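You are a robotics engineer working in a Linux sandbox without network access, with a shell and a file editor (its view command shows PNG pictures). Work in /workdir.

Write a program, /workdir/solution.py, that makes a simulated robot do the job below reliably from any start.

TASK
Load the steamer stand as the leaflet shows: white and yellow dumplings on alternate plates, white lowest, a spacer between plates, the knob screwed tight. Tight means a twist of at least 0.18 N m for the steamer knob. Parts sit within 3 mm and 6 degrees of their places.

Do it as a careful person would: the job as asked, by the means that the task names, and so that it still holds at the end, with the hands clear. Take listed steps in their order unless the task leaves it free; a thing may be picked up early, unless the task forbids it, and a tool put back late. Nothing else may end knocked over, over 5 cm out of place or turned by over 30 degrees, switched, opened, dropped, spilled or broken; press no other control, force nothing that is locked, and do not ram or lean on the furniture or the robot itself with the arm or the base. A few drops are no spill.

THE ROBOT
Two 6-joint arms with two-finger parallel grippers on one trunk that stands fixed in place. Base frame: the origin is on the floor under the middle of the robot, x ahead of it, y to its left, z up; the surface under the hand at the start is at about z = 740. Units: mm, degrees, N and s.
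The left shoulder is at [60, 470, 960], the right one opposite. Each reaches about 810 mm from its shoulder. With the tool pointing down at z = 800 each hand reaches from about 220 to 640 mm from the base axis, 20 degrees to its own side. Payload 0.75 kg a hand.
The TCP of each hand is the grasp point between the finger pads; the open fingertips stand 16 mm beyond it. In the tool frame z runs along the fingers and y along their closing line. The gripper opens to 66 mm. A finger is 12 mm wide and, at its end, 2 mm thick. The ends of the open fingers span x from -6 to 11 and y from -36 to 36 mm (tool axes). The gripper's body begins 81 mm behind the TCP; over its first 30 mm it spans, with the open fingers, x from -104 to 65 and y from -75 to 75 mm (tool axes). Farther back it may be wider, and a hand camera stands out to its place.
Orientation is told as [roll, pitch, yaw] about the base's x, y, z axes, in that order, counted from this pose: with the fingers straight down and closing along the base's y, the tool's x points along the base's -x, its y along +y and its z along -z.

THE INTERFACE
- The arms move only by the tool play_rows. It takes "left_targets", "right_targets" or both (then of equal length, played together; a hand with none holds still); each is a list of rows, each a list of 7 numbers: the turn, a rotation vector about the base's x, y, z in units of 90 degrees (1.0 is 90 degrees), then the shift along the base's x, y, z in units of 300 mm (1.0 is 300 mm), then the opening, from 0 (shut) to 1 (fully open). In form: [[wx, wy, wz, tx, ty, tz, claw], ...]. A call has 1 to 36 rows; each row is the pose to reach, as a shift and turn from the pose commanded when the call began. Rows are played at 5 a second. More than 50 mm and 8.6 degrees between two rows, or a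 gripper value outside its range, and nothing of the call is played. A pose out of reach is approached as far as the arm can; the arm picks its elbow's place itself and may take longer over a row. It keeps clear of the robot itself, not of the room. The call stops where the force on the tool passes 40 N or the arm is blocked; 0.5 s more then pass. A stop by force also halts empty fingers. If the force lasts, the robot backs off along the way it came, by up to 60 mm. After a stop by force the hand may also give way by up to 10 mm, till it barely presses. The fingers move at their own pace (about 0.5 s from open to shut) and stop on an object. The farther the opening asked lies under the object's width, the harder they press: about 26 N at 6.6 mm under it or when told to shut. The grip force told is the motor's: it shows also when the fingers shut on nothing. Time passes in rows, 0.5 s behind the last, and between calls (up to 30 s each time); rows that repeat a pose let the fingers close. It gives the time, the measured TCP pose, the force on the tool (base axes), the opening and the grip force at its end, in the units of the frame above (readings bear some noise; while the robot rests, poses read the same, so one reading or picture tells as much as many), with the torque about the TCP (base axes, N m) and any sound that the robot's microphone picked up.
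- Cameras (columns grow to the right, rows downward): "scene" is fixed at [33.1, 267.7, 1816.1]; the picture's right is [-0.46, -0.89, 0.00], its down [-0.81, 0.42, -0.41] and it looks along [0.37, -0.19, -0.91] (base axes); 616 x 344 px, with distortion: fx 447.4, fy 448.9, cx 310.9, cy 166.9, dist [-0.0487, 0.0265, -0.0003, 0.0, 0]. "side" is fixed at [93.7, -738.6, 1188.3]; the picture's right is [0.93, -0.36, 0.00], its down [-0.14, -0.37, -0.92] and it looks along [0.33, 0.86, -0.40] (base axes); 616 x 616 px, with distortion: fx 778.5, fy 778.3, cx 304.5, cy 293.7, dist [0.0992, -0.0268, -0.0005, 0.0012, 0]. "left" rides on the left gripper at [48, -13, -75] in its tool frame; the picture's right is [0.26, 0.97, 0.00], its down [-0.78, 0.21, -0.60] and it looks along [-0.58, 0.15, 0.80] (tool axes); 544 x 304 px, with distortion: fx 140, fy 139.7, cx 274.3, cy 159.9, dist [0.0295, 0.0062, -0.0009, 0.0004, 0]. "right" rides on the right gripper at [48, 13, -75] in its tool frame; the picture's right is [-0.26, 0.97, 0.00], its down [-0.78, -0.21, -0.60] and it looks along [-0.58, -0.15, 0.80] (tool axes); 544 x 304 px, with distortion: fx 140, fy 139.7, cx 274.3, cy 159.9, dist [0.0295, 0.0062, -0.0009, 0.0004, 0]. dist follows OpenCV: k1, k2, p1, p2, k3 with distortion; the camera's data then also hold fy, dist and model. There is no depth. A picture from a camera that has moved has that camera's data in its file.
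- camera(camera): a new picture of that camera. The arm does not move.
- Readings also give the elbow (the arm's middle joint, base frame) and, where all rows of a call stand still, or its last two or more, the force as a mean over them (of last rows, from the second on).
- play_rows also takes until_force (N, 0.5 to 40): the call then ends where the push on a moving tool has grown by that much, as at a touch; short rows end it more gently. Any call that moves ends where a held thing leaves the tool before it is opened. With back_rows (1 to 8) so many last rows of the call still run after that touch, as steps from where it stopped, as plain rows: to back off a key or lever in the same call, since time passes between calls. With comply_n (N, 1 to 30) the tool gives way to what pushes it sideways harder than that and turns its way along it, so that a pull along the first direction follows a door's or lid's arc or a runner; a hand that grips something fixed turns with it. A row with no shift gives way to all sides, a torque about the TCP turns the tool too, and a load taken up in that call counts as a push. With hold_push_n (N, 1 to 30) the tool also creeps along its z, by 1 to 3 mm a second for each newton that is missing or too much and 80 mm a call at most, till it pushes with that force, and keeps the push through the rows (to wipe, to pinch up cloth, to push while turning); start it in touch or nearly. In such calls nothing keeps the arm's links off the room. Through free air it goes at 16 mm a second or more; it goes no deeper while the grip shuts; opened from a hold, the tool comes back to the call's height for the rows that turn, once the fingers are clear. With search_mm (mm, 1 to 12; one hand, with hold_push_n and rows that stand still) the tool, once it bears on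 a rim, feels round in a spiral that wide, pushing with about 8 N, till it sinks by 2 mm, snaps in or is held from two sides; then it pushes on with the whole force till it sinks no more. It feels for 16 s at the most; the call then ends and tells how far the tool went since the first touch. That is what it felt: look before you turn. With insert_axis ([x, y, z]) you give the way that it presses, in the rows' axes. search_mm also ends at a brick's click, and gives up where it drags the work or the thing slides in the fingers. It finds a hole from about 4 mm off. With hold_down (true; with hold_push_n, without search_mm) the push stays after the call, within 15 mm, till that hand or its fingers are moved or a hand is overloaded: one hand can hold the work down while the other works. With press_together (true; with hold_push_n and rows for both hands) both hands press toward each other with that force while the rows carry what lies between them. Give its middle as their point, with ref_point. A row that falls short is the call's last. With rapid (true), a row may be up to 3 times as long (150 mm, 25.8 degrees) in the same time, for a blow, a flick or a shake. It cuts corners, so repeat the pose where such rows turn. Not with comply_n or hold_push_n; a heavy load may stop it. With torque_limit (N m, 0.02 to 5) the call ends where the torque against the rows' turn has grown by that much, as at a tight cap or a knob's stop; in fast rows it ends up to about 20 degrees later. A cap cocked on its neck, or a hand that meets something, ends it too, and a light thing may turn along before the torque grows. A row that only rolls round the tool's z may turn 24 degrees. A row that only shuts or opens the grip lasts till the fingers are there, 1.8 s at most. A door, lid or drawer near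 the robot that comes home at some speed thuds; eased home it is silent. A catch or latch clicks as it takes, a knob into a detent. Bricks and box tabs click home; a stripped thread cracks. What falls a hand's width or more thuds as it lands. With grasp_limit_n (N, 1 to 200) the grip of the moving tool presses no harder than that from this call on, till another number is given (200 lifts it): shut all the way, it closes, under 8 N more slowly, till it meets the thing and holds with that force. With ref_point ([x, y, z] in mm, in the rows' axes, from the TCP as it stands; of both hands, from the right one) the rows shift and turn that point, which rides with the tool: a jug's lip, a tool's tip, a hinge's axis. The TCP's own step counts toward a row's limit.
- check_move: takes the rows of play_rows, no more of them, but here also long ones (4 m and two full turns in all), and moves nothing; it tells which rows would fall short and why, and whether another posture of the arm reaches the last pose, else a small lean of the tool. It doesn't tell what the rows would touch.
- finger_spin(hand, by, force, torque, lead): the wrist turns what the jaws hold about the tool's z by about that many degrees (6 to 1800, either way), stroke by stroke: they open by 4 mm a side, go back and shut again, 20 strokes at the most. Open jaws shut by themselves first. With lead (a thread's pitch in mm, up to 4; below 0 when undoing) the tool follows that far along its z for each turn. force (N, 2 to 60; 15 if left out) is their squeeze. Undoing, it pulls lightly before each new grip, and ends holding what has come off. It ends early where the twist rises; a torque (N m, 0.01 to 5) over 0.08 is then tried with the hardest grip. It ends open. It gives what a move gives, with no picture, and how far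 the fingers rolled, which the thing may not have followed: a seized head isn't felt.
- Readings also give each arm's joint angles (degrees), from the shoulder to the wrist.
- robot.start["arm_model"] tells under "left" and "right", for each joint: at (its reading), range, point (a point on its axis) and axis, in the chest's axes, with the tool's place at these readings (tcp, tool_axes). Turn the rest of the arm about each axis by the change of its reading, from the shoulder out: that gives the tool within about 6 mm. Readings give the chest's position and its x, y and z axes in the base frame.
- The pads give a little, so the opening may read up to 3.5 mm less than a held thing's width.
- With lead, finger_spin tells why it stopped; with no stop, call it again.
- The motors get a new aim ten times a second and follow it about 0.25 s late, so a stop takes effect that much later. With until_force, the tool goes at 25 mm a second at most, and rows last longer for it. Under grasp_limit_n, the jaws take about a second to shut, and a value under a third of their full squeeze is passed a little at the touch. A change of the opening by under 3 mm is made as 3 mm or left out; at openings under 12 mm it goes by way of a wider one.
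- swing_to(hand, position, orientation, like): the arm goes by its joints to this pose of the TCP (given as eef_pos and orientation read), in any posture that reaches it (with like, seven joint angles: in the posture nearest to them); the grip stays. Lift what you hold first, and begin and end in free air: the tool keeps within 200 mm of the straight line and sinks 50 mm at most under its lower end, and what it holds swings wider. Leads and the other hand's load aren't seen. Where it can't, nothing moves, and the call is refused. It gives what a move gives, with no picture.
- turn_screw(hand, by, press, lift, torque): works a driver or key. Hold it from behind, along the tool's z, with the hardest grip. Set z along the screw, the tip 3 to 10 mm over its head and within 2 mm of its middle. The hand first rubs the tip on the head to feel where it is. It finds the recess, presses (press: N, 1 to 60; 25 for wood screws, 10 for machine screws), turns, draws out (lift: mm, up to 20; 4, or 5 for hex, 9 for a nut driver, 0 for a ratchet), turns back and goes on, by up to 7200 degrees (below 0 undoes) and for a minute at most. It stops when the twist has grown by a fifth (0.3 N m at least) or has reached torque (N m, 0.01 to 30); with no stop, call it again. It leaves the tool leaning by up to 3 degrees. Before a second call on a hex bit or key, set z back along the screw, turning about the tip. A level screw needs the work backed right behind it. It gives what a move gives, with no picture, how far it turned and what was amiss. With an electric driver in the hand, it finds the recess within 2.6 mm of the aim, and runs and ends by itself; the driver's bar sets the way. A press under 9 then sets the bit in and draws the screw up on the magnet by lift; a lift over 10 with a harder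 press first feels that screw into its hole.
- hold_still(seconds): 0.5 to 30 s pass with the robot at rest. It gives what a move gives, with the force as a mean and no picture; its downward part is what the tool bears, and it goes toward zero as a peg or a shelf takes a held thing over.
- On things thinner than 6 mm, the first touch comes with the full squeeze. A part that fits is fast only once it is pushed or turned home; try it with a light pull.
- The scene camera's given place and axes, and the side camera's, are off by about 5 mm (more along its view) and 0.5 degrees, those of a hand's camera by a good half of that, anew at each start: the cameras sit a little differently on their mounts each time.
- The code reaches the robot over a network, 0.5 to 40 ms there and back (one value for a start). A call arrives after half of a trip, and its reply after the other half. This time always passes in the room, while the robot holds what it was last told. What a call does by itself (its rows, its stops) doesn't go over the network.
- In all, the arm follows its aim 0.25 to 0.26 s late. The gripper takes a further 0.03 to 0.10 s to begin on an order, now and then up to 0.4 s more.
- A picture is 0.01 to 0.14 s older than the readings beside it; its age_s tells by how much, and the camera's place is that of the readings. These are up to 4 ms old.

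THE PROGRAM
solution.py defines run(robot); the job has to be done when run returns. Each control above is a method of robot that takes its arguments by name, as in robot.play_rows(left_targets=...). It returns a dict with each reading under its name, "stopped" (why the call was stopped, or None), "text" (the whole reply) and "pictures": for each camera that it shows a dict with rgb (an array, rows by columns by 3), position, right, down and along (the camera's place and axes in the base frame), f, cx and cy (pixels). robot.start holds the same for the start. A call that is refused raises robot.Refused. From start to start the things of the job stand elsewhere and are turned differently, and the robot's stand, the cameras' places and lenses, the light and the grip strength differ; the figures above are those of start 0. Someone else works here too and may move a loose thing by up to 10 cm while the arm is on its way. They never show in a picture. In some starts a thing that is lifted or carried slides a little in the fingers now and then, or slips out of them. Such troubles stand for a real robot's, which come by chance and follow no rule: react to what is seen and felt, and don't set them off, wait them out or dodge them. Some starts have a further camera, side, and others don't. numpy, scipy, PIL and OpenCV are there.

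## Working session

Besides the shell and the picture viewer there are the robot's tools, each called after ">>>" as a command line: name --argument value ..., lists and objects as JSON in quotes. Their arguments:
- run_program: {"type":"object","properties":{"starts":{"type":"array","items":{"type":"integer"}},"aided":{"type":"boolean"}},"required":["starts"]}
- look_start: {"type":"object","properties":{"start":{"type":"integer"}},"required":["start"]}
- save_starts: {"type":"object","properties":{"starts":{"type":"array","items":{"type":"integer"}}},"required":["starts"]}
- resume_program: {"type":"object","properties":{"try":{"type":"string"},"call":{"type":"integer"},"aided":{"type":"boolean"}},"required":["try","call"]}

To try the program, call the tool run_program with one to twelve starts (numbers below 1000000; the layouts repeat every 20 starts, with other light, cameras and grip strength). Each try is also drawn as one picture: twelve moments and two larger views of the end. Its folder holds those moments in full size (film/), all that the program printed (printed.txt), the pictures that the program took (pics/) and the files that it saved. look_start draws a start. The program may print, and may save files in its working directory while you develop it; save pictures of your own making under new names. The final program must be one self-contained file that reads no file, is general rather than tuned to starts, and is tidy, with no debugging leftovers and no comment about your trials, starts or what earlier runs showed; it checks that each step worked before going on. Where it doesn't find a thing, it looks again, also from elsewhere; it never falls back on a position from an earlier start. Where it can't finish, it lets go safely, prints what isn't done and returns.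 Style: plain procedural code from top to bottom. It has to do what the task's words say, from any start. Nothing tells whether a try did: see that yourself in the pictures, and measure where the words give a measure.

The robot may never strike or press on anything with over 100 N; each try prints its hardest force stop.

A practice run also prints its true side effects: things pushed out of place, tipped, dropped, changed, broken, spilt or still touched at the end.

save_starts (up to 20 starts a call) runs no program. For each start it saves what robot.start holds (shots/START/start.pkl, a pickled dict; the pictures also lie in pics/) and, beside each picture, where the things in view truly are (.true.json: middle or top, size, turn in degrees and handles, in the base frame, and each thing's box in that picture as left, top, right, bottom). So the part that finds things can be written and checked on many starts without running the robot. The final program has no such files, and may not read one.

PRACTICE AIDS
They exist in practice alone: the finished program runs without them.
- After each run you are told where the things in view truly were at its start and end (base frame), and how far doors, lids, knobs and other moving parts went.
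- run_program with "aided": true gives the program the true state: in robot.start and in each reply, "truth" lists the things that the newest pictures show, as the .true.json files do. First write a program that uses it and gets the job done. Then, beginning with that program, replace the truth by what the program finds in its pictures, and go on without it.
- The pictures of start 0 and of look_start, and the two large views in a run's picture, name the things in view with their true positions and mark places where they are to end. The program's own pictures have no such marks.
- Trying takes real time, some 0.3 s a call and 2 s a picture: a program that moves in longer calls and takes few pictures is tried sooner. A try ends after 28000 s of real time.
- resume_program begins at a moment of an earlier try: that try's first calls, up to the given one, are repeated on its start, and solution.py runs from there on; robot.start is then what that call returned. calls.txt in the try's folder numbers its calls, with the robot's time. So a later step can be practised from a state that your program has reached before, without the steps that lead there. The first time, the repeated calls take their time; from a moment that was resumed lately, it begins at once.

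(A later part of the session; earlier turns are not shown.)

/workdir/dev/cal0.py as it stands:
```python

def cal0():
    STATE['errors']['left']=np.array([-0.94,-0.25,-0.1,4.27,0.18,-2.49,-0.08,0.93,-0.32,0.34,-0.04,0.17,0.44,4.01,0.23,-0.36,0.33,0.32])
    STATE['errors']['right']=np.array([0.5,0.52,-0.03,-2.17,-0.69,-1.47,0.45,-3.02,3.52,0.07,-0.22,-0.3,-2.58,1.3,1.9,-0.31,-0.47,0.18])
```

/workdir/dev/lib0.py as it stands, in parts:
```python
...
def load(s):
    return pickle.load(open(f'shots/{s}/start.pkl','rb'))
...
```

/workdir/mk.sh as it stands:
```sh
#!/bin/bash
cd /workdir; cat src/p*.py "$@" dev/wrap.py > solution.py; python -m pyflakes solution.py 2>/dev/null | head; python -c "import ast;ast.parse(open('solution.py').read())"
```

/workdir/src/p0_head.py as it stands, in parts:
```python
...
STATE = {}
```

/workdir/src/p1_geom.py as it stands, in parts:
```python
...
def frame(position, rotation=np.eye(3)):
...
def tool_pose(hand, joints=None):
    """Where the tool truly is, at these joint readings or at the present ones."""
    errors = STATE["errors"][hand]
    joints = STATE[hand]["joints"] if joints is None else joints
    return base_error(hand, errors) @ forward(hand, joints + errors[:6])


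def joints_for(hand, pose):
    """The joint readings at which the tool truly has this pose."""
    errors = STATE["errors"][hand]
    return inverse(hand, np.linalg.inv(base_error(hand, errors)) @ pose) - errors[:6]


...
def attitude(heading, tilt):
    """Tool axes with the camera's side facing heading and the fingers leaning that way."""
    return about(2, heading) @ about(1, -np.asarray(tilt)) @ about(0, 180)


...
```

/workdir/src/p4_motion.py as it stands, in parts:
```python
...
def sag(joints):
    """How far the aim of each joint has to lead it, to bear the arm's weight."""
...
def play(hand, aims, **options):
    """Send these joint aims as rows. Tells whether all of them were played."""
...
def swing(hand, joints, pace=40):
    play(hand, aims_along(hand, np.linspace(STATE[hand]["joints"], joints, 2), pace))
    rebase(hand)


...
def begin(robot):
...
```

```bash
cd /workdir; head -50 runs/005_start0/printed.txt | cut -c1-150; sed -n 5,14p runs/006_start0/calls.txt | cut -c1-600; python - <<'EOF'
import pickle
L=pickle.load(open('runs/006_start0/log.pkl','rb'))
import numpy as np
np.set_printoptions(suppress=True,precision=2,linewidth=200)
for n,kw,r,st in L[17:23]:
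    print(np.array(kw['left_targets'])*[90,90,90,300,300,300,1]); print(r['left_joint angles'],r['left_eef_pos'],r['left_orientation'],r['clock'])
print(r['text'])
EOF
```

```text
zero 4.3 [0. 0. 0.] [0. 0. 0.] [-0.06 -0.03 -0.01  0.02 -0.06 -0.05] [1.9, -2.0, 0.9] [0.0, -0.03, 0.0]
left hand would fall short: row 1 (row 1: the arm is stretched; short by 438.0 mm and 0.0 degrees; no clear posture reaches the last pose from here)
arr 10.0 [0.7 1.1 5.3] [1.18 1.14 1.5 ] [-0.05  0.82 -2.78  1.39  3.7  -1.27] [-1.0, 2.0, 3.0] [0.08, 0.17, 0.14]
down 11.2 [-0.1  0.5  5.9] [1.26 1.11 0.86] [ 0.05  0.34 -2.38  2.34  3.12 -2.46] [1.0, -2.0, 4.3] [0.23, 0.14, 0.21]
hold 12.2 [-0.4  0.8  5.3] [1.26 1.11 0.76] [ 0.05  0.34 -2.28  2.24  3.12 -2.46] [1.5, -1.4, 5.9] [0.22, 0.11, 0.21]
hold 13.2 [-0.4  0.8  5.3] [1.26 1.11 0.76] [ 0.05  0.34 -2.28  2.24  3.12 -2.46] [0.7, -2.2, 5.8] [0.22, 0.15, 0.21]
hold 14.2 [-0.4  0.8  5.3] [1.26 1.11 0.76] [ 0.05  0.34 -2.28  2.24  3.12 -2.46] [0.2, -2.4, 5.6] [0.22, 0.17, 0.22]
same 14.9 [-0.4  0.8  5.3] [1.26 1.11 0.76] [ 0.05  0.34 -2.28  2.24  3.12 -2.46] [1.3, -1.9, 5.2] [0.21, 0.16, 0.21]
same 15.6 [-0.4  0.8  5.3] [1.26 1.11 0.76] [ 0.05  0.34 -2.28  2.24  3.12 -2.46] [0.9, -1.9, 4.8] [0.22, 0.13, 0.22]
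same 16.3 [-0.4  0.8  5.3] [1.26 1.11 0.76] [ 0.05  0.34 -2.28  2.24  3.12 -2.46] [0.8, -2.3, 5.1] [0.23, 0.12, 0.22]
same10 19.0 [-0.4  0.8  5.3] [1.26 1.11 0.76] [ 0.05  0.34 -2.28  2.24  3.12 -2.46] [1.3, -2.1, 4.9] [0.24, 0.17, 0.24]
x 1 [ 0.2 -0.4 -0.6] 19.7 [-1.2  0.4  4.7] [1.33 1.09 0.82] [ 0.17  0.36 -2.15  2.17  3.16 -2.31] [-3.0, 0.4, 3.7] [0.28, 0.06, 0.22]
x 1 [ 0.3  0.5 -0.9] 20.4 [-1.9  0.9  3.8] [1.51 1.15 0.75] [ 0.18  0.38 -2.02  2.11  3.19 -2.25] [-3.6, 5.8, 2.3] [0.17, 0.02, 0.12]
x 1 [ 1.3  1.2 -1.2] 21.2 [-1.6  2.1  2.6] [1.69 1.2  0.77] [ 0.1   0.4  -1.89  2.05  3.12 -2.3 ] [-5.4, 8.1, -0.6] [0.29, -0.02, 0.18]
x 3 [ 2.3  1.2 -1.5] 21.9 [-2.3  3.3  1.1] [1.87 1.25 0.8 ] [ 0.14  0.26 -1.5   1.96  3.12 -2.14] [-7.7, 10.5, 0.8] [0.27, 0.0, 0.23]
x -1 [ 0.3 -0.1  0. ] 22.6 [-1.   3.2  1.1] [1.79 1.27 0.74] [ 0.02  0.34 -1.63  2.02  2.99 -2.29] [-4.3, 5.7, 1.5] [0.25, 0.04, 0.16]
x -1 [0. 0. 0.] 23.3 [0.  3.2 1.1] [1.79 1.27 0.74] [-0.09  0.52 -1.76  2.09  2.96 -2.45] [-1.9, 3.1, 2.1] [0.27, 0.07, 0.18]
x -1 [-0.5 -0.4  0. ] 24.0 [0.5 2.8 1.1] [1.72 1.3  0.87] [-0.2   0.6  -1.89  2.15  2.92 -2.4 ] [-0.6, 2.3, 2.2] [0.15, 0.08, 0.12]
x -3 [-3.  -2.4  0. ] 24.7 [0.5 0.4 1.1] [1.46 1.26 0.68] [-0.05  0.84 -2.28  2.24  2.82 -2.46] [3.0, -2.0, 4.1] [-0.11, 0.07, -0.07]
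x -10 [-9.1 -0.1 -6.8] 25.4 [ 1.4  0.3 -5.7] [2.05 1.62 0.76] [-0.21  1.61 -2.21  2.33  2.56 -2.58] [5.3, -7.8, 0.5] [-0.26, 0.05, -0.17]
x 10 [5.7 3.9 0.1] 26.1 [-2.9  4.2 -5.6] [2.43 1.51 0.87] [ 0.15  0.84 -1.08  1.84  2.92 -1.86] [-5.4, 7.4, -1.9] [0.21, 0.09, 0.25]
y 1 [ 0.2 -0.4  0.4] 26.9 [-2.7  2.8 -5.2] [2.33 1.43 0.81] [ 0.21  1.   -1.33  1.78  2.93 -1.89] [-1.8, 2.7, -0.2] [0.2, 0.19, 0.23]
y 1 [0.7 0.4 0.1] 27.6 [-2.   2.2 -5.1] [2.25 1.46 0.85] [ 0.17  1.15 -1.58  1.82  2.94 -1.92] [-1.2, 1.1, 0.0] [0.19, 0.13, 0.22]
y 1 [ 0.1 -0.2  0.1] 28.3 [-1.9  1.  -5. ] [2.25 1.46 0.85] [ 0.23  1.31 -1.83  1.86  3.04 -1.95] [0.5, -2.3, 1.0] [0.28, 0.12, 0.23]
y 3 [ 1.1  1.7 -2.1] 29.0 [-0.8 -0.3 -7.1] [2.35 1.53 0.91] [ 0.2   1.68 -2.18  1.99  2.96 -2.03] [3.5, -9.8, 1.3] [0.21, 0.16, 0.26]
y -1 [ 0.   0.  -0.1] 29.7 [-0.8  0.7 -7.2] [2.36 1.53 0.81] [ 0.15  1.52 -1.93  1.95  2.85 -2.01] [2.9, -6.8, 0.7] [0.15, 0.15, 0.18]
y -1 [0. 0. 0.] 30.4 [-0.8  1.7 -7.2] [2.36 1.53 0.81] [ 0.09  1.37 -1.68  1.91  2.75 -1.98] [2.0, -2.3, -0.7] [-0.01, 0.12, 0.07]
y -1 [0. 0. 0.] 31.1 [-0.8  2.7 -7.2] [2.36 1.53 0.81] [ 0.03  1.31 -1.43  1.86  2.64 -1.95] [1.0, 1.7, -2.2] [-0.12, 0.1, -0.06]
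y -3 [ 0.2 -2.2  3.8] 31.9 [-0.6  3.5 -3.4] [2.05 1.31 0.82] [-0.05  0.84 -1.28  1.74  2.62 -1.86] [-4.0, 10.8, -2.0] [-0.27, -0.06, -0.18]
y -10 [-0.1 -9.9  4.6] 32.6 [-0.7  3.6  1.2] [1.63 1.01 0.88] [-0.02  0.25 -1.31  1.5   2.64 -1.73] [-6.1, 13.4, -1.1] [-0.23, -0.11, -0.22]
y 10 [-1.2  6.1 -9.2] 33.3 [-1.9 -0.3 -8. ] [2.61 1.56 0.8 ] [ 0.35  1.84 -2.28  1.94  3.22 -2.06] [4.4, -11.6, 0.6] [0.21, 0.13, 0.25]
z 1 [-0.3  0.5 -0.9] 34.0 [-2.2  0.2 -9.9] [2.71 1.64 0.86] [ 0.25  1.91 -2.09  1.84  3.1  -1.91] [5.1, -13.0, -0.1] [0.21, 0.11, 0.2]
z 1 [0. 0. 0.] 34.7 [ -2.2   0.2 -10.9] [2.71 1.64 0.86] [ 0.25  1.98 -1.99  1.74  2.98 -1.77] [3.7, -9.3, -1.4] [0.04, 0.07, 0.12]
z 1 [0.3 0.2 0. ] 35.4 [ -1.9   0.4 -11.9] [2.87 1.59 0.68] [ 0.25  2.05 -1.9   1.64  2.85 -1.82] [3.9, -10.2, -3.3] [-0.08, -0.06, -0.07]
z 3 [ 0.1  0.5 -0.4] 36.1 [ -1.8   0.9 -15.3] [3.08 1.73 0.6 ] [ 0.25  2.26 -1.62  1.44  2.68 -1.68] [1.6, -3.2, -5.0] [-0.19, -0.11, -0.18]
z -1 [0.1 0.  0. ] 36.9 [ -1.7   0.9 -14.3] [3.08 1.73 0.6 ] [ 0.25  2.19 -1.72  1.54  2.81 -1.83] [1.9, -4.4, -4.2] [-0.14, -0.13, -0.15]
z -1 [0.1 0.1 0. ] 37.6 [ -1.6   1.  -13.3] [3.08 1.73 0.6 ] [ 0.25  2.12 -1.81  1.64  2.93 -1.97] [2.0, -6.3, -2.9] [0.05, -0.04, 0.0]
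z -1 [0.1 0.1 0. ] 38.3 [ -1.5   1.1 -12.3] [3.08 1.73 0.6 ] [ 0.25  2.05 -1.9   1.74  3.05 -2.12] [3.2, -8.2, -2.4] [0.18, 0.04, 0.11]
z -3 [ 0.  -0.5  0.3] 39.0 [-1.5  0.6 -9. ] [2.79 1.61 0.72] [ 0.25  1.84 -2.18  1.94  3.22 -2.26] [3.4, -9.4, 0.0] [0.21, 0.18, 0.23]
z -10 [ 0.4 -0.4 -3.1] 39.7 [-1.1  0.2 -2.1] [2.02 1.21 0.73] [ 0.15  1.09 -2.15  1.98  3.03 -2.26] [3.5, -6.4, 1.9] [0.22, 0.13, 0.21]
z 10 [-0.8  2.3 -1. ] 40.4 [ -1.9   2.5 -13.1] [2.98 1.66 0.54] [ 0.15  1.84 -1.38  1.64  2.52 -1.86] [-2.2, 3.5, -5.6] [-0.24, -0.13, -0.2]
hold 42.9 [ -1.9   2.7 -13.1] [3.   1.75 0.54] [ 0.15  1.84 -1.38  1.64  2.62 -1.96] [-2.6, 3.9, -5.4] [-0.22, -0.12, -0.21]
hold 45.4 [ -1.9   2.7 -13.1] [3.   1.75 0.54] [ 0.15  1.84 -1.38  1.64  2.62 -1.96] [-1.3, 3.3, -6.2] [-0.23, -0.11, -0.2]
up 46.5 [ -1.1   0.2 -19. ] [3.54 1.91 0.71] [ 0.15  2.82 -1.68  0.99  2.8  -1.37] [0.3, 0.1, -7.3] [-0.21, -0.15, -0.14]
same 47.2 [ -1.1   0.2 -18.6] [3.54 1.91 0.71] [ 0.15  2.82 -1.78  1.09  2.9  -1.37] [0.6, -0.6, -7.8] [-0.23, -0.15, -0.18]
same 48.0 [ -1.1   0.2 -18.6] [3.54 1.91 0.71] [ 0.15  2.82 -1.78  1.09  2.9  -1.37] [-0.2, -0.8, -7.5] [-0.23, -0.17, -0.17]
same 48.7 [ -1.1   0.2 -18.6] [3.54 1.91 0.71] [ 0.15  2.82 -1.78  1.09  2.9  -1.37] [-0.5, -0.8, -8.0] [-0.23, -0.17, -0.17]
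Traceback (most recent call last):
5 14.1 s play_rows
6 15.4 s play_rows
7 16.7 s play_rows
8 18.0 s play_rows
9 19.3 s play_rows
10 20.6 s play_rows
11 21.9 s play_rows
12 24.5 s play_rows
13 26.6 s play_rows
14 28.7 s play_rows
[[-0.02 -0.03 -0.38  0.23  0.48 -1.26  1.  ]
 [-0.    0.04 -0.36  0.62  1.62 -3.48  1.  ]
 [ 0.    0.05 -0.37  0.62  1.66 -3.99  1.  ]
 [ 0.    0.05 -0.37  0.62  1.66 -3.99  1.  ]]
[23.9, 15.1, 0.0, 113.6, -4.9, 51.3, -134.8] [403.5, 332.5, 847.3] [-2.8, 2.6, -161.8] 32.8
[[-0.96 -1.89  0.55  6.06 -3.03 14.53  1.  ]
 [-1.41 -2.08  1.01  6.59 -4.35 17.91  1.  ]
 [-1.42 -2.09  1.04  6.71 -4.38 18.23  1.  ]
 [-1.42 -2.09  1.04  6.71 -4.38 18.23  1.  ]]
[23.7, 14.7, 0.0, 113.2, -4.8, 51.6, -134.4] [405.9, 332.2, 851.5] [-2.4, 2.9, -161.1] 34.2
[[  1.44   2.48  -0.74  -8.45   3.63 -16.36   1.  ]
 [  1.71   2.69  -1.16  -9.35   4.03 -17.87   1.  ]
 [  1.75   2.74  -1.24  -9.6    4.05 -18.22   1.  ]
 [  1.75   2.74  -1.24  -9.6    4.05 -18.22   1.  ]]
[24.0, 15.0, 0.0, 113.8, -5.3, 51.7, -134.8] [401.9, 333.3, 847.0] [-3.3, 2.5, -162.2] 35.5
[[-1.35 -2.5   0.71  7.25 -3.76 16.18  1.  ]
 [-1.88 -3.07  1.12  9.47 -5.1  17.86  1.  ]
 [-2.   -3.21  1.2   9.97 -5.51 18.25  1.  ]
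 [-2.   -3.21  1.2   9.97 -5.51 18.25  1.  ]]
[24.0, 14.7, 0.0, 113.2, -4.6, 51.4, -134.5] [405.8, 329.8, 851.3] [-2.1, 2.9, -161.4] 36.8
[[  1.17   2.    -0.25  -7.32   3.3  -10.63   1.  ]
 [  1.91   3.15  -0.48 -10.99   4.7  -17.95   1.  ]
 [  1.99   3.22  -0.51 -11.42   5.   -18.28   1.  ]
 [  1.99   3.22  -0.51 -11.42   5.   -18.28   1.  ]]
[24.2, 14.9, 0.0, 113.5, -5.2, 51.8, -134.0] [403.1, 331.4, 848.9] [-3.0, 2.7, -161.4] 38.1
[[-1.3  -2.13  0.19  4.84 -2.34 12.18  1.  ]
 [-1.53 -2.28  0.03  5.06 -2.25 13.36  1.  ]
 [-1.57 -2.28 -0.    5.06 -2.2  13.41  1.  ]
 [-1.57 -2.28 -0.    5.06 -2.2  13.41  1.  ]]
[24.0, 14.8, 0.0, 113.6, -4.6, 51.4, -134.6] [402.9, 330.8, 848.9] [-2.5, 2.5, -161.5] 39.4
clock: 39.4
left_eef_pos: [402.9, 330.8, 848.9]
left_orientation: [-2.5, 2.5, -161.5]
left_contact_force: [11.3, -5.3, -3.7]
left_ft_torque: [0.2, 0.27, -0.01]
left_grip_width: 65.9
left_grasp_force: 0.1
left_joint angles: [24.0, 14.8, 0.0, 113.6, -4.6, 51.4, -134.6]
left_elbow: [182.9, 415.0, 1235.0]
right_eef_pos: [329.9, -467.1, 997.5]
right_orientation: [2.4, 0.5, -2.5]
right_contact_force: [9.9, 0.1, 2.1]
right_ft_torque: [-0.12, 0.34, -0.01]
right_grip_width: 65.9
right_grasp_force: 0.1
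right_joint angles: [-1.2, -15.1, 0.0, 118.3, 2.5, 77.3, 0.6]
right_elbow: [38.9, -470.3, 1265.1]
left joints allow a turn about the tool's z of: [40.0, -310.0]
chest position: [0.1, -0.1, 960.1]
chest axes: [[1.0, 0.0, 0.0], [0.0, 1.0, 0.0], [0.0, 0.0, 1.0]]
```

```bash
cd /workdir; cat > dev/e5.py <<'EOF'

def run(robot):
    begin(robot); cal0()
    swing('right',joints_for('right',frame([330,-470,1000],attitude(180,0))))
    h='left'; arm=STATE[h]
    q0=joints_for(h,frame([450,200,950],attitude(20,15)))
    d=np.array([1,1,-1,1,1,1.])
    for step,rows,hold in ((.02,1,0),(.05,1,0),(.15,1,0),(.5,1,0),(.5,4,1),(.05,4,1)):
        swing(h,q0-3*d); swing(h,q0)
        Q=[];R=[]
        for i in range(14):
            play(h,arm['aim']+step*d*np.r_[np.arange(1,rows+1)/rows,np.ones(hold)][:,None]); Q.append(arm['joints']-arm['aim']+sag(arm['joints']))
        Q=np.array(Q); print(step,rows,'mean',Q.mean(0),'std',Q.std(0),'dstd',np.diff(Q,axis=0).std(0)); print(Q.T)
    swing(h,q0)
    for amp in (3,):
        for i in range(6):
            a=arm['aim'].copy(); play(h,a-amp*d*np.array([.5,1,1,.6,.3,.1,0,0])[:,None]); print(arm['joints']-q0,tool_pose(h)[:3,3])
        for i in range(6):
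            a=arm['aim'].copy(); play(h,a-amp*d*np.array([.5,1,1])[:,None]); play(h,a-amp*d*np.array([.6,.3,.1,0,0])[:,None]); print('two',arm['joints']-q0,tool_pose(h)[:3,3])
EOF
./mk.sh dev/cal0.py dev/e5.py
```

```text
(no output)
```

>>> run_program --starts '[0]' --aided true

```text
start 0: the program ran to its end; ended at 137 s after 116 calls; force stops 0; side effects: none; picture: runs/007_start0/film.png
truly, at the start (base frame, mm): steamer stand middle [384.0, 64.0, 826.0], turned -95.0 degrees; steamer plate middle [266.0, 275.0, 754.0], turned -90.0 degrees; white dumpling middle [351.0, -130.0, 759.0], turned 5.0 degrees; white dumpling middle [330.0, -186.0, 759.0], turned 31.0 degrees; white dumpling middle [308.0, -239.0, 759.0], turned -72.0 degrees; brass spacer middle [286.0, 122.0, 750.0], turned -115.0 degrees; steamer plate middle [457.0, 266.0, 754.0], turned -60.0 degrees; yellow dumpling middle [457.0, -170.0, 759.0], turned -18.0 degrees; yellow dumpling middle [437.0, -223.0, 759.0], turned -177.0 degrees; yellow dumpling middle [417.0, -279.0, 759.0], turned 103.0 degrees; brass spacer middle [272.0, 78.0, 750.0], turned -75.0 degrees; steamer plate middle [258.0, 474.0, 754.0], turned -40.0 degrees; white dumpling middle [404.0, -151.0, 759.0], turned -142.0 degrees; white dumpling middle [383.0, -203.0, 759.0], turned -8.0 degrees; white dumpling middle [363.0, -257.0, 759.0], turned 32.0 degrees; brass spacer middle [308.0, -52.0, 750.0], turned -90.0 degrees
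truly, at the end (base frame, mm): steamer stand middle [384.0, 64.0, 826.0], turned -95.0 degrees; steamer plate middle [266.0, 275.0, 754.0], turned -90.0 degrees; white dumpling middle [351.0, -130.0, 759.0], turned 5.0 degrees; white dumpling middle [330.0, -186.0, 759.0], turned 31.0 degrees; white dumpling middle [308.0, -239.0, 759.0], turned -72.0 degrees; brass spacer middle [286.0, 122.0, 750.0], turned -115.0 degrees; steamer plate middle [457.0, 266.0, 754.0], turned -60.0 degrees; yellow dumpling middle [457.0, -170.0, 759.0], turned -18.0 degrees; yellow dumpling middle [437.0, -223.0, 759.0], turned -177.0 degrees; yellow dumpling middle [417.0, -279.0, 759.0], turned 103.0 degrees; brass spacer middle [272.0, 78.0, 750.0], turned -75.0 degrees; steamer plate middle [258.0, 474.0, 754.0], turned -40.0 degrees; white dumpling middle [404.0, -151.0, 759.0], turned -142.0 degrees; white dumpling middle [383.0, -203.0, 759.0], turned -8.0 degrees; white dumpling middle [363.0, -257.0, 759.0], turned 32.0 degrees; brass spacer middle [308.0, -52.0, 750.0], turned -90.0 degrees
1 -1.17 -1.19 -1.02 -1.13 -1.09 -1.17 -1.   -1.08 -1.37 -1.35 -1.36 -1.27 -1.3 ]
 [ 0.34  0.41  0.4   0.18  0.3   0.13  0.42  0.34  0.38  0.81  0.73  0.72  0.52  0.65]
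 [-0.34 -0.34 -0.31 -0.22 -0.39 -0.27 -0.35 -0.56  0.03 -0.23 -0.29 -0.17 -0.21 -0.46]
 [-0.06 -0.06 -0.07  0.06 -0.09  0.14 -0.21 -0.23 -0.26 -0.6  -0.19 -0.43 -0.12 -0.24]
 [-0.05 -0.08  0.03 -0.14 -0.32 -0.04 -0.28  0.12 -0.37 -0.46 -0.24 -0.15 -0.54 -0.08]]
0.5 4 mean [-0.01 -1.02  0.25 -0.19 -0.07  0.08] std [0.04 0.11 0.17 0.11 0.17 0.1 ] dstd [0.06 0.11 0.17 0.15 0.16 0.16]
[[-0.01  0.01 -0.03 -0.03  0.02 -0.07  0.02  0.02 -0.04 -0.06  0.03  0.06 -0.06 -0.02]
 [-0.95 -0.86 -0.86 -1.02 -1.1  -1.03 -1.07 -0.95 -0.97 -0.91 -1.15 -1.02 -1.16 -1.23]
 [ 0.13 -0.06 -0.04  0.33  0.42  0.36  0.41  0.27  0.22  0.09  0.33  0.16  0.32  0.57]
 [-0.22 -0.13 -0.01 -0.09 -0.26 -0.14 -0.16 -0.24 -0.2  -0.11 -0.44 -0.38 -0.11 -0.2 ]
 [ 0.07  0.27  0.23 -0.08 -0.21 -0.22 -0.12 -0.16 -0.12  0.14 -0.12 -0.13 -0.16 -0.33]
 [ 0.14  0.26 -0.03  0.14  0.04  0.    0.18 -0.09  0.02  0.15 -0.02  0.08  0.2   0.03]]
0.05 4 mean [ 0.04 -0.89  0.1  -0.18  0.04 -0.02] std [0.08 0.04 0.06 0.1  0.07 0.05] dstd [0.08 0.06 0.07 0.13 0.08 0.06]
[[-0.04  0.01 -0.04  0.02 -0.03 -0.07  0.12  0.11  0.21  0.16  0.08  0.04 -0.01  0.02]
 [-0.94 -0.92 -0.97 -0.85 -0.9  -0.93 -0.83 -0.83 -0.9  -0.93 -0.87 -0.86 -0.91 -0.82]
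 [ 0.18  0.18  0.23  0.    0.05  0.1   0.09  0.05  0.12  0.13  0.09  0.01  0.06  0.06]
 [-0.23 -0.29 -0.34 -0.07 -0.12 -0.17 -0.13 -0.22 -0.29 -0.33 -0.01 -0.06 -0.11 -0.22]
 [ 0.04  0.   -0.05  0.11  0.06  0.   -0.08  0.    0.   -0.03  0.13  0.17  0.12  0.11]
 [-0.07 -0.02 -0.07  0.02 -0.03 -0.07 -0.09 -0.1   0.   -0.05  0.01  0.05 -0.    0.07]]
[ 0.01 -1.98  0.63 -0.54 -0.32 -0.21] [449.82 202.3  963.38]
[-0.08 -1.97  0.66 -0.49 -0.48 -0.59] [450.44 202.51 963.19]
[-0.31 -1.78  0.36 -0.26 -0.08 -0.74] [451.12 203.63 962.92]
[-0.17 -1.95  0.58 -0.3  -0.31 -0.58] [450.33 202.86 963.23]
[-0.26 -2.27  0.98 -0.4  -0.7  -0.4 ] [450.45 203.89 963.91]
[-0.02 -1.99  0.48 -0.48  0.01 -0.41] [449.6  202.77 964.08]
two [-0.12 -1.97  0.66 -0.4  -0.41 -0.28] [450.23 202.68 963.11]
two [-0.08 -1.93  0.49 -0.36 -0.09 -0.4 ] [449.81 202.65 963.51]
two [-0.18 -2.02  0.43 -0.24  0.09 -0.77] [449.81 203.32 964.43]
two [-0.15 -1.96  0.49 -0.31 -0.18 -0.77] [450.23 202.75 963.72]
two [-0.14 -2.18  0.96 -0.31 -0.72 -0.41] [449.85 202.79 963.24]
two [-0.14 -1.96  0.6  -0.33 -0.24 -0.35] [450.02 202.96 963.22]
calls 117 pics 0 cpu 0
```

```bash
cd /workdir; head -29 runs/007_start0/printed.txt; python - <<'EOF'
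import pickle
L=pickle.load(open('runs/007_start0/log.pkl','rb'))
for n,kw,r,st in L[4:34]:
    print(r['left_joint angles'],r['left_eef_pos'],r['left_orientation'],r['left_elbow'])
EOF
```

```text
0.02 1 mean [-0.05 -1.04  0.55 -0.3  -0.48 -0.14] std [0.06 0.07 0.03 0.09 0.08 0.1 ] dstd [0.05 0.06 0.03 0.03 0.03 0.06]
[[-0.16 -0.11 -0.13 -0.02 -0.04 -0.06 -0.08 -0.1  -0.03 -0.05 -0.08  0.06  0.04  0.02]
 [-1.1  -1.05 -1.07 -1.07 -1.09 -1.11 -1.13 -1.15 -0.94 -0.96 -0.95 -0.96 -0.98 -1.  ]
 [ 0.52  0.52  0.54  0.55  0.56  0.58  0.6   0.62  0.53  0.55  0.52  0.53  0.55  0.57]
 [-0.22 -0.16 -0.18 -0.21 -0.23 -0.25 -0.27 -0.29 -0.33 -0.35 -0.38 -0.42 -0.44 -0.46]
 [-0.38 -0.39 -0.41 -0.4  -0.41 -0.43 -0.45 -0.47 -0.58 -0.6  -0.57 -0.54 -0.56 -0.58]
 [-0.26 -0.23 -0.25 -0.15 -0.17 -0.19 -0.21 -0.23 -0.12 -0.14 -0.07  0.06  0.04  0.02]]
0.05 1 mean [-0.06 -1.02  0.14 -0.19 -0.06 -0.04] std [0.04 0.1  0.27 0.12 0.23 0.09] dstd [0.06 0.1  0.2  0.15 0.19 0.07]
[[-0.08 -0.02 -0.09 -0.05 -0.1  -0.03  0.   -0.03 -0.09 -0.01 -0.06 -0.11 -0.07 -0.12]
 [-1.12 -1.18 -0.98 -1.02 -1.07 -1.05 -1.06 -1.1  -0.88 -0.83 -0.88 -0.93 -1.08 -1.13]
 [ 0.56  0.59  0.14  0.26  0.31  0.25  0.29  0.35 -0.18 -0.26 -0.21 -0.16  0.01  0.06]
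 [-0.35 -0.41 -0.04 -0.1  -0.15 -0.24 -0.29 -0.35  0.   -0.06 -0.11 -0.16 -0.19 -0.24]
 [-0.43 -0.42 -0.03 -0.16 -0.21 -0.12 -0.21 -0.27  0.23  0.29  0.24  0.19  0.05  0.  ]
 [ 0.07  0.13  0.01 -0.03 -0.08 -0.11 -0.16 -0.19 -0.12  0.05 -0.   -0.05 -0.03 -0.08]]
0.15 1 mean [-0.09 -0.96  0.15 -0.12  0.03 -0.09] std [0.07 0.07 0.1  0.09 0.16 0.12] dstd [0.1  0.07 0.13 0.17 0.2  0.13]
[[-0.09 -0.05 -0.2  -0.   -0.17 -0.06 -0.12 -0.2  -0.16 -0.09 -0.1  -0.01 -0.01 -0.03]
 [-0.84 -0.91 -1.   -1.06 -0.94 -0.88 -0.85 -0.94 -0.95 -0.98 -0.93 -1.01 -0.97 -1.11]
 [ 0.08  0.14  0.28  0.33  0.21  0.26 -0.05  0.17  0.13  0.09  0.02  0.11  0.08  0.22]
 [-0.19 -0.24 -0.06 -0.24  0.01 -0.2  -0.   -0.17  0.03 -0.12 -0.04 -0.18 -0.08 -0.24]
 [ 0.13  0.05 -0.11 -0.17 -0.15 -0.3   0.2  -0.06  0.13  0.08  0.27  0.11  0.19  0.06]
 [-0.04  0.14 -0.03  0.06 -0.16 -0.2  -0.1  -0.13 -0.26 -0.31 -0.13  0.04 -0.06 -0.07]]
0.5 1 mean [-0.16 -1.19  0.45 -0.29 -0.17 -0.19] std [0.1  0.12 0.2  0.13 0.18 0.18] dstd [0.12 0.12 0.18 0.21 0.23 0.28]
[[-0.05 -0.05 -0.09 -0.09 -0.13 -0.15 -0.17 -0.06 -0.35 -0.27 -0.15 -0.23 -0.33 -0.09]
 [-1.11 -1.17 -1.19 -1.02 -1.13 -1.09 -1.17 -1.   -1.08 -1.37 -1.35 -1.36 -1.27 -1.3 ]
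 [ 0.34  0.41  0.4   0.18  0.3   0.13  0.42  0.34  0.38  0.81  0.73  0.72  0.52  0.65]
 [-0.34 -0.34 -0.31 -0.22 -0.39 -0.27 -0.35 -0.56  0.03 -0.23 -0.29 -0.17 -0.21 -0.46]
 [-0.06 -0.06 -0.07  0.06 -0.09  0.14 -0.21 -0.23 -0.26 -0.6  -0.19 -0.43 -0.12 -0.24]
 [-0.05 -0.08  0.03 -0.14 -0.32 -0.04 -0.28  0.12 -0.37 -0.46 -0.24 -0.15 -0.54 -0.08]]
0.5 4 mean [-0.01 -1.02  0.25 -0.19 -0.07  0.08] std [0.04 0.11 0.17 0.11 0.17 0.1 ] dstd [0.06 0.11 0.17 0.15 0.16 0.16]
[41.9, 20.3, 0.0, 85.5, -18.8, 67.6, -112.1] [452.3, 197.5, 949.7] [-1.8, 18.8, -160.5] [179.2, 363.0, 1221.2]
[42.1, 20.4, 0.0, 85.5, -18.8, 67.6, -112.0] [451.8, 196.8, 949.1] [-1.8, 18.7, -160.5] [179.0, 363.0, 1219.9]
[42.1, 20.4, 0.0, 85.5, -18.8, 67.6, -111.9] [451.8, 196.8, 949.1] [-1.8, 18.7, -160.5] [179.0, 363.0, 1219.9]
[42.2, 20.4, 0.0, 85.5, -18.8, 67.6, -111.8] [451.2, 196.0, 949.0] [-1.8, 18.7, -160.5] [178.9, 362.1, 1219.9]
[42.2, 20.4, 0.0, 85.5, -18.8, 67.6, -111.8] [451.2, 196.0, 949.1] [-1.8, 18.7, -160.5] [178.9, 362.1, 1219.9]
[42.2, 20.4, 0.0, 85.5, -18.8, 67.6, -111.8] [451.2, 196.0, 949.1] [-1.8, 18.7, -160.5] [178.9, 362.1, 1219.9]
[42.2, 20.4, 0.0, 85.5, -18.8, 67.6, -111.8] [451.2, 196.0, 949.1] [-1.8, 18.7, -160.5] [178.9, 362.1, 1219.9]
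[42.2, 20.4, 0.0, 85.5, -18.8, 67.6, -111.8] [451.2, 196.0, 949.1] [-1.8, 18.7, -160.5] [178.9, 362.1, 1219.9]
[42.3, 20.7, 0.0, 85.4, -18.8, 67.6, -111.7] [451.4, 194.9, 947.8] [-1.8, 18.7, -160.5] [180.1, 361.1, 1219.9]
[42.3, 20.7, 0.0, 85.4, -18.8, 67.6, -111.7] [451.4, 194.9, 947.8] [-1.8, 18.7, -160.5] [180.1, 361.1, 1219.9]
[42.3, 20.7, 0.0, 85.4, -18.8, 67.6, -111.7] [451.5, 194.9, 947.8] [-1.8, 18.7, -160.4] [180.1, 361.1, 1219.9]
[42.4, 20.7, 0.0, 85.4, -18.8, 67.6, -111.6] [450.7, 194.0, 947.8] [-1.8, 18.7, -160.4] [179.0, 361.0, 1220.0]
[42.4, 20.7, 0.0, 85.4, -18.8, 67.6, -111.6] [450.7, 194.0, 947.8] [-1.8, 18.7, -160.4] [179.0, 361.0, 1220.0]
[42.4, 20.7, 0.0, 85.4, -18.8, 67.6, -111.6] [450.7, 194.0, 947.8] [-1.8, 18.7, -160.4] [179.0, 361.0, 1220.0]
[38.9, 17.3, 0.0, 88.5, -22.0, 64.2, -115.8] [470.6, 225.7, 962.7] [-1.7, 22.7, -162.9] [174.0, 378.2, 1228.8]
[42.1, 20.3, 0.0, 85.7, -19.0, 67.1, -111.7] [452.7, 195.7, 949.5] [-1.4, 19.1, -160.4] [178.9, 362.9, 1221.0]
[42.1, 20.3, 0.0, 85.7, -19.0, 67.1, -111.7] [452.7, 195.7, 949.4] [-1.4, 19.1, -160.4] [178.9, 362.9, 1221.0]
[42.2, 20.4, 0.0, 85.6, -19.0, 67.2, -111.6] [452.1, 195.0, 949.5] [-1.4, 19.1, -160.4] [178.9, 362.0, 1221.1]
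[42.2, 20.6, 0.0, 85.2, -18.7, 67.6, -111.6] [452.0, 193.9, 949.6] [-1.4, 18.7, -160.2] [178.9, 362.0, 1220.0]
[42.3, 20.6, 0.0, 85.1, -18.6, 67.6, -111.6] [451.5, 193.3, 949.2] [-1.4, 18.7, -160.3] [178.9, 360.9, 1219.9]
[42.3, 20.6, 0.0, 85.1, -18.6, 67.6, -111.6] [451.5, 193.3, 949.2] [-1.4, 18.7, -160.3] [178.9, 360.9, 1219.9]
[42.4, 20.7, 0.0, 85.1, -18.6, 67.6, -111.7] [451.1, 192.6, 949.2] [-1.5, 18.7, -160.4] [178.9, 360.9, 1219.9]
[42.5, 20.7, 0.0, 85.0, -18.6, 67.7, -111.7] [450.8, 191.9, 948.9] [-1.5, 18.7, -160.5] [178.9, 360.9, 1219.9]
[42.5, 20.7, 0.0, 85.0, -18.6, 67.7, -111.7] [450.7, 191.8, 948.8] [-1.5, 18.7, -160.5] [178.9, 360.9, 1219.9]
[42.5, 21.0, 0.0, 84.4, -18.3, 68.2, -111.5] [450.6, 190.7, 949.1] [-1.5, 18.3, -160.1] [180.1, 360.0, 1219.0]
[42.6, 21.0, 0.0, 84.4, -18.3, 68.2, -111.3] [450.2, 189.7, 949.0] [-1.5, 18.3, -160.0] [180.1, 359.0, 1219.0]
[42.6, 21.0, 0.0, 84.4, -18.3, 68.2, -111.3] [450.2, 189.7, 949.0] [-1.5, 18.3, -160.0] [180.1, 359.0, 1219.0]
[42.6, 21.0, 0.0, 84.4, -18.3, 68.2, -111.3] [450.2, 189.7, 949.0] [-1.5, 18.3, -160.0] [180.1, 359.0, 1219.0]
[42.8, 21.0, 0.0, 84.4, -18.3, 68.2, -111.1] [449.5, 189.2, 949.2] [-1.4, 18.3, -160.0] [180.1, 359.0, 1219.0]
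[42.8, 21.0, 0.0, 84.4, -18.3, 68.2, -111.1] [449.5, 189.2, 949.2] [-1.4, 18.3, -160.0] [180.1, 359.0, 1219.0]
```

```bash
cd /workdir; cat > dev/e5.py <<'EOF'

def run(robot):
    begin(robot); cal0()
    swing('right',joints_for('right',frame([330,-470,1000],attitude(180,0))))
    h='left'; arm=STATE[h]
    d=np.array([1,1,-1,1,1,1.]); e=np.eye(6)[5]
    for P,A in (([450,200,950],attitude(20,15)),([330,350,850],attitude(20,0)),([520,50,980],attitude(-20,40))):
      q0=joints_for(h,frame(P,A)); print(q0)
      swing(h,q0-3*d); swing(h,q0)
      for step,w in ((.05,[.7,0]),(.05,[.5,-.5,0]),(.5,[.5,-.5,0]),(-.5,[.5,-.5,0]),(-.05,[.5,-.5,0])):
        Q=[];R=[]
        for i in range(9):
            play(h,arm['aim']+step*d+e*np.array(w)[:,None]); Q.append(arm['joints']-arm['aim']+sag(arm['joints']))
        Q=np.array(Q); print(step,w,'mean',Q[4:].mean(0),'dstd',np.diff(Q,axis=0).std(0))
        if P[0]==450 and step in(.05,-.5): print(Q.T)
EOF
./mk.sh dev/cal0.py dev/e5.py
```

```text
(no output)
```

>>> run_program --starts '[0]' --aided true

```text
start 0: the program ran to its end; ended at 163 s after 142 calls; force stops 0; side effects: none; picture: runs/008_start0/film.png
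truly, at the start (base frame, mm): steamer stand middle [384.0, 64.0, 826.0], turned -95.0 degrees; steamer plate middle [266.0, 275.0, 754.0], turned -90.0 degrees; white dumpling middle [351.0, -130.0, 759.0], turned 5.0 degrees; white dumpling middle [330.0, -186.0, 759.0], turned 31.0 degrees; white dumpling middle [308.0, -239.0, 759.0], turned -72.0 degrees; brass spacer middle [286.0, 122.0, 750.0], turned -115.0 degrees; steamer plate middle [457.0, 266.0, 754.0], turned -60.0 degrees; yellow dumpling middle [457.0, -170.0, 759.0], turned -18.0 degrees; yellow dumpling middle [437.0, -223.0, 759.0], turned -177.0 degrees; yellow dumpling middle [417.0, -279.0, 759.0], turned 103.0 degrees; brass spacer middle [272.0, 78.0, 750.0], turned -75.0 degrees; steamer plate middle [258.0, 474.0, 754.0], turned -40.0 degrees; white dumpling middle [404.0, -151.0, 759.0], turned -142.0 degrees; white dumpling middle [383.0, -203.0, 759.0], turned -8.0 degrees; white dumpling middle [363.0, -257.0, 759.0], turned 32.0 degrees; brass spacer middle [308.0, -52.0, 750.0], turned -90.0 degrees
truly, at the end (base frame, mm): steamer stand middle [384.0, 64.0, 826.0], turned -95.0 degrees; steamer plate middle [266.0, 275.0, 754.0], turned -90.0 degrees; white dumpling middle [351.0, -130.0, 759.0], turned 5.0 degrees; white dumpling middle [330.0, -186.0, 759.0], turned 31.0 degrees; white dumpling middle [308.0, -239.0, 759.0], turned -72.0 degrees; brass spacer middle [286.0, 122.0, 750.0], turned -115.0 degrees; steamer plate middle [457.0, 266.0, 754.0], turned -60.0 degrees; yellow dumpling middle [457.0, -170.0, 759.0], turned -18.0 degrees; yellow dumpling middle [437.0, -223.0, 759.0], turned -177.0 degrees; yellow dumpling middle [417.0, -279.0, 759.0], turned 103.0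 degrees; brass spacer middle [272.0, 78.0, 750.0], turned -75.0 degrees; steamer plate middle [258.0, 474.0, 754.0], turned -40.0 degrees; white dumpling middle [404.0, -151.0, 759.0], turned -142.0 degrees; white dumpling middle [383.0, -203.0, 759.0], turned -8.0 degrees; white dumpling middle [363.0, -257.0, 759.0], turned 32.0 degrees; brass spacer middle [308.0, -52.0, 750.0], turned -90.0 degrees
.12 -0.07 -0.02]
 [-1.11 -0.9  -0.88 -0.92 -0.94 -0.99 -1.08 -0.91 -0.81]
 [ 0.56  0.42  0.35  0.38  0.38  0.43  0.54  0.37  0.2 ]
 [-0.04 -0.16 -0.01 -0.02 -0.07 -0.12 -0.14  0.08 -0.04]
 [-0.4  -0.39 -0.29 -0.39 -0.43 -0.48 -0.62 -0.48 -0.26]
 [ 0.26  0.41  0.34  0.36  0.3   0.25  0.27  0.39  0.35]]
0.05 [0.5, -0.5, 0] mean [ 0.01 -0.88  0.31 -0.11 -0.42  0.26] dstd [0.07 0.07 0.12 0.1  0.23 0.21]
[[ 0.05 -0.01 -0.04  0.08  0.01 -0.04 -0.02  0.06  0.03]
 [-0.71 -0.75 -0.81 -0.81 -0.95 -0.98 -0.88 -0.81 -0.78]
 [ 0.21  0.22  0.31  0.2   0.42  0.44  0.38  0.23  0.08]
 [-0.05 -0.09 -0.11 -0.16 -0.08 -0.13 -0.07 -0.24 -0.05]
 [-0.28 -0.32 -0.45 -0.09 -0.57 -0.58 -0.38 -0.3  -0.25]
 [ 0.05  0.26  0.32  0.21  0.2   0.25  0.23  0.53  0.08]]
0.5 [0.5, -0.5, 0] mean [-0.05 -0.78  0.06 -0.18 -0.2   0.14] dstd [0.11 0.14 0.26 0.21 0.26 0.21]
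-0.5 [0.5, -0.5, 0] mean [ 0.18  1.32 -0.47  0.03 -0.04  0.09] dstd [0.08 0.24 0.18 0.21 0.17 0.23]
[[ 0.06  0.11  0.14  0.31  0.22  0.16  0.11  0.18  0.23]
 [-0.29  0.17  0.66  1.21  1.37  1.29  1.3   1.21  1.42]
 [-0.36 -0.49 -0.57 -0.32 -0.55 -0.48 -0.32 -0.34 -0.68]
 [ 0.05  0.13  0.16 -0.26 -0.04  0.09 -0.11  0.14  0.09]
 [-0.22 -0.24  0.02 -0.16  0.08 -0.08 -0.17 -0.14  0.11]
 [-0.11  0.27  0.08  0.41  0.14 -0.04  0.07  0.04  0.21]]
-0.05 [0.5, -0.5, 0] mean [ 0.17  1.17 -0.28  0.09 -0.14  0.13] dstd [0.06 0.08 0.12 0.1  0.07 0.21]
[  26.11    3.77  129.83   -4.91   46.42 -132.22]
0.05 [0.7, 0] mean [ 0.16 -0.71  0.54 -0.08 -0.5   0.77] dstd [0.08 0.03 0.05 0.07 0.05 0.19]
0.05 [0.5, -0.5, 0] mean [ 0.14 -0.58  0.44  0.05 -0.34  0.37] dstd [0.08 0.04 0.06 0.2  0.1  0.2 ]
0.5 [0.5, -0.5, 0] mean [ 0.05 -0.5   0.35  0.26 -0.36  0.05] dstd [0.08 0.09 0.12 0.13 0.08 0.26]
-0.5 [0.5, -0.5, 0] mean [ 0.19  1.22 -0.36  0.33 -0.05  0.09] dstd [0.19 0.25 0.18 0.35 0.26 0.51]
-0.05 [0.5, -0.5, 0] mean [ 0.2   0.99 -0.2   0.35 -0.12  0.08] dstd [0.04 0.12 0.11 0.05 0.06 0.2 ]
[  49.7    33.17   66.22  -29.42   47.17 -137.63]
0.05 [0.7, 0] mean [-0.01 -0.82 -0.11 -0.23  0.    0.34] dstd [0.02 0.05 0.03 0.15 0.03 0.12]
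0.05 [0.5, -0.5, 0] mean [ 0.08 -0.69 -0.55 -0.03  0.27  0.07] dstd [0.06 0.09 0.19 0.16 0.2  0.13]
0.5 [0.5, -0.5, 0] mean [ 0.07 -0.65 -0.61 -0.28  0.34  0.06] dstd [0.06 0.1  0.14 0.16 0.21 0.24]
-0.5 [0.5, -0.5, 0] mean [ 0.3   1.76 -1.14 -0.08  0.58  0.12] dstd [0.06 0.25 0.22 0.2  0.24 0.22]
-0.05 [0.5, -0.5, 0] mean [ 0.24  1.58 -0.76 -0.14  0.24  0.25] dstd [0.07 0.08 0.12 0.12 0.15 0.26]
calls 143 pics 0 cpu 0
```

```bash
cd /workdir; head -26 runs/008_start0/printed.txt
```

```text
[  42.     20.35   85.17  -18.89   67.83 -112.11]
0.05 [0.7, 0] mean [-0.09 -0.95  0.39 -0.06 -0.45  0.31] dstd [0.06 0.1  0.1  0.11 0.12 0.08]
[[-0.12 -0.02 -0.08 -0.04 -0.09 -0.14 -0.12 -0.07 -0.02]
 [-1.11 -0.9  -0.88 -0.92 -0.94 -0.99 -1.08 -0.91 -0.81]
 [ 0.56  0.42  0.35  0.38  0.38  0.43  0.54  0.37  0.2 ]
 [-0.04 -0.16 -0.01 -0.02 -0.07 -0.12 -0.14  0.08 -0.04]
 [-0.4  -0.39 -0.29 -0.39 -0.43 -0.48 -0.62 -0.48 -0.26]
 [ 0.26  0.41  0.34  0.36  0.3   0.25  0.27  0.39  0.35]]
0.05 [0.5, -0.5, 0] mean [ 0.01 -0.88  0.31 -0.11 -0.42  0.26] dstd [0.07 0.07 0.12 0.1  0.23 0.21]
[[ 0.05 -0.01 -0.04  0.08  0.01 -0.04 -0.02  0.06  0.03]
 [-0.71 -0.75 -0.81 -0.81 -0.95 -0.98 -0.88 -0.81 -0.78]
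 [ 0.21  0.22  0.31  0.2   0.42  0.44  0.38  0.23  0.08]
 [-0.05 -0.09 -0.11 -0.16 -0.08 -0.13 -0.07 -0.24 -0.05]
 [-0.28 -0.32 -0.45 -0.09 -0.57 -0.58 -0.38 -0.3  -0.25]
 [ 0.05  0.26  0.32  0.21  0.2   0.25  0.23  0.53  0.08]]
0.5 [0.5, -0.5, 0] mean [-0.05 -0.78  0.06 -0.18 -0.2   0.14] dstd [0.11 0.14 0.26 0.21 0.26 0.21]
-0.5 [0.5, -0.5, 0] mean [ 0.18  1.32 -0.47  0.03 -0.04  0.09] dstd [0.08 0.24 0.18 0.21 0.17 0.23]
[[ 0.06  0.11  0.14  0.31  0.22  0.16  0.11  0.18  0.23]
 [-0.29  0.17  0.66  1.21  1.37  1.29  1.3   1.21  1.42]
 [-0.36 -0.49 -0.57 -0.32 -0.55 -0.48 -0.32 -0.34 -0.68]
 [ 0.05  0.13  0.16 -0.26 -0.04  0.09 -0.11  0.14  0.09]
 [-0.22 -0.24  0.02 -0.16  0.08 -0.08 -0.17 -0.14  0.11]
 [-0.11  0.27  0.08  0.41  0.14 -0.04  0.07  0.04  0.21]]
-0.05 [0.5, -0.5, 0] mean [ 0.17  1.17 -0.28  0.09 -0.14  0.13] dstd [0.06 0.08 0.12 0.1  0.07 0.21]
[  26.11    3.77  129.83   -4.91   46.42 -132.22]
0.05 [0.7, 0] mean [ 0.16 -0.71  0.54 -0.08 -0.5   0.77] dstd [0.08 0.03 0.05 0.07 0.05 0.19]
```

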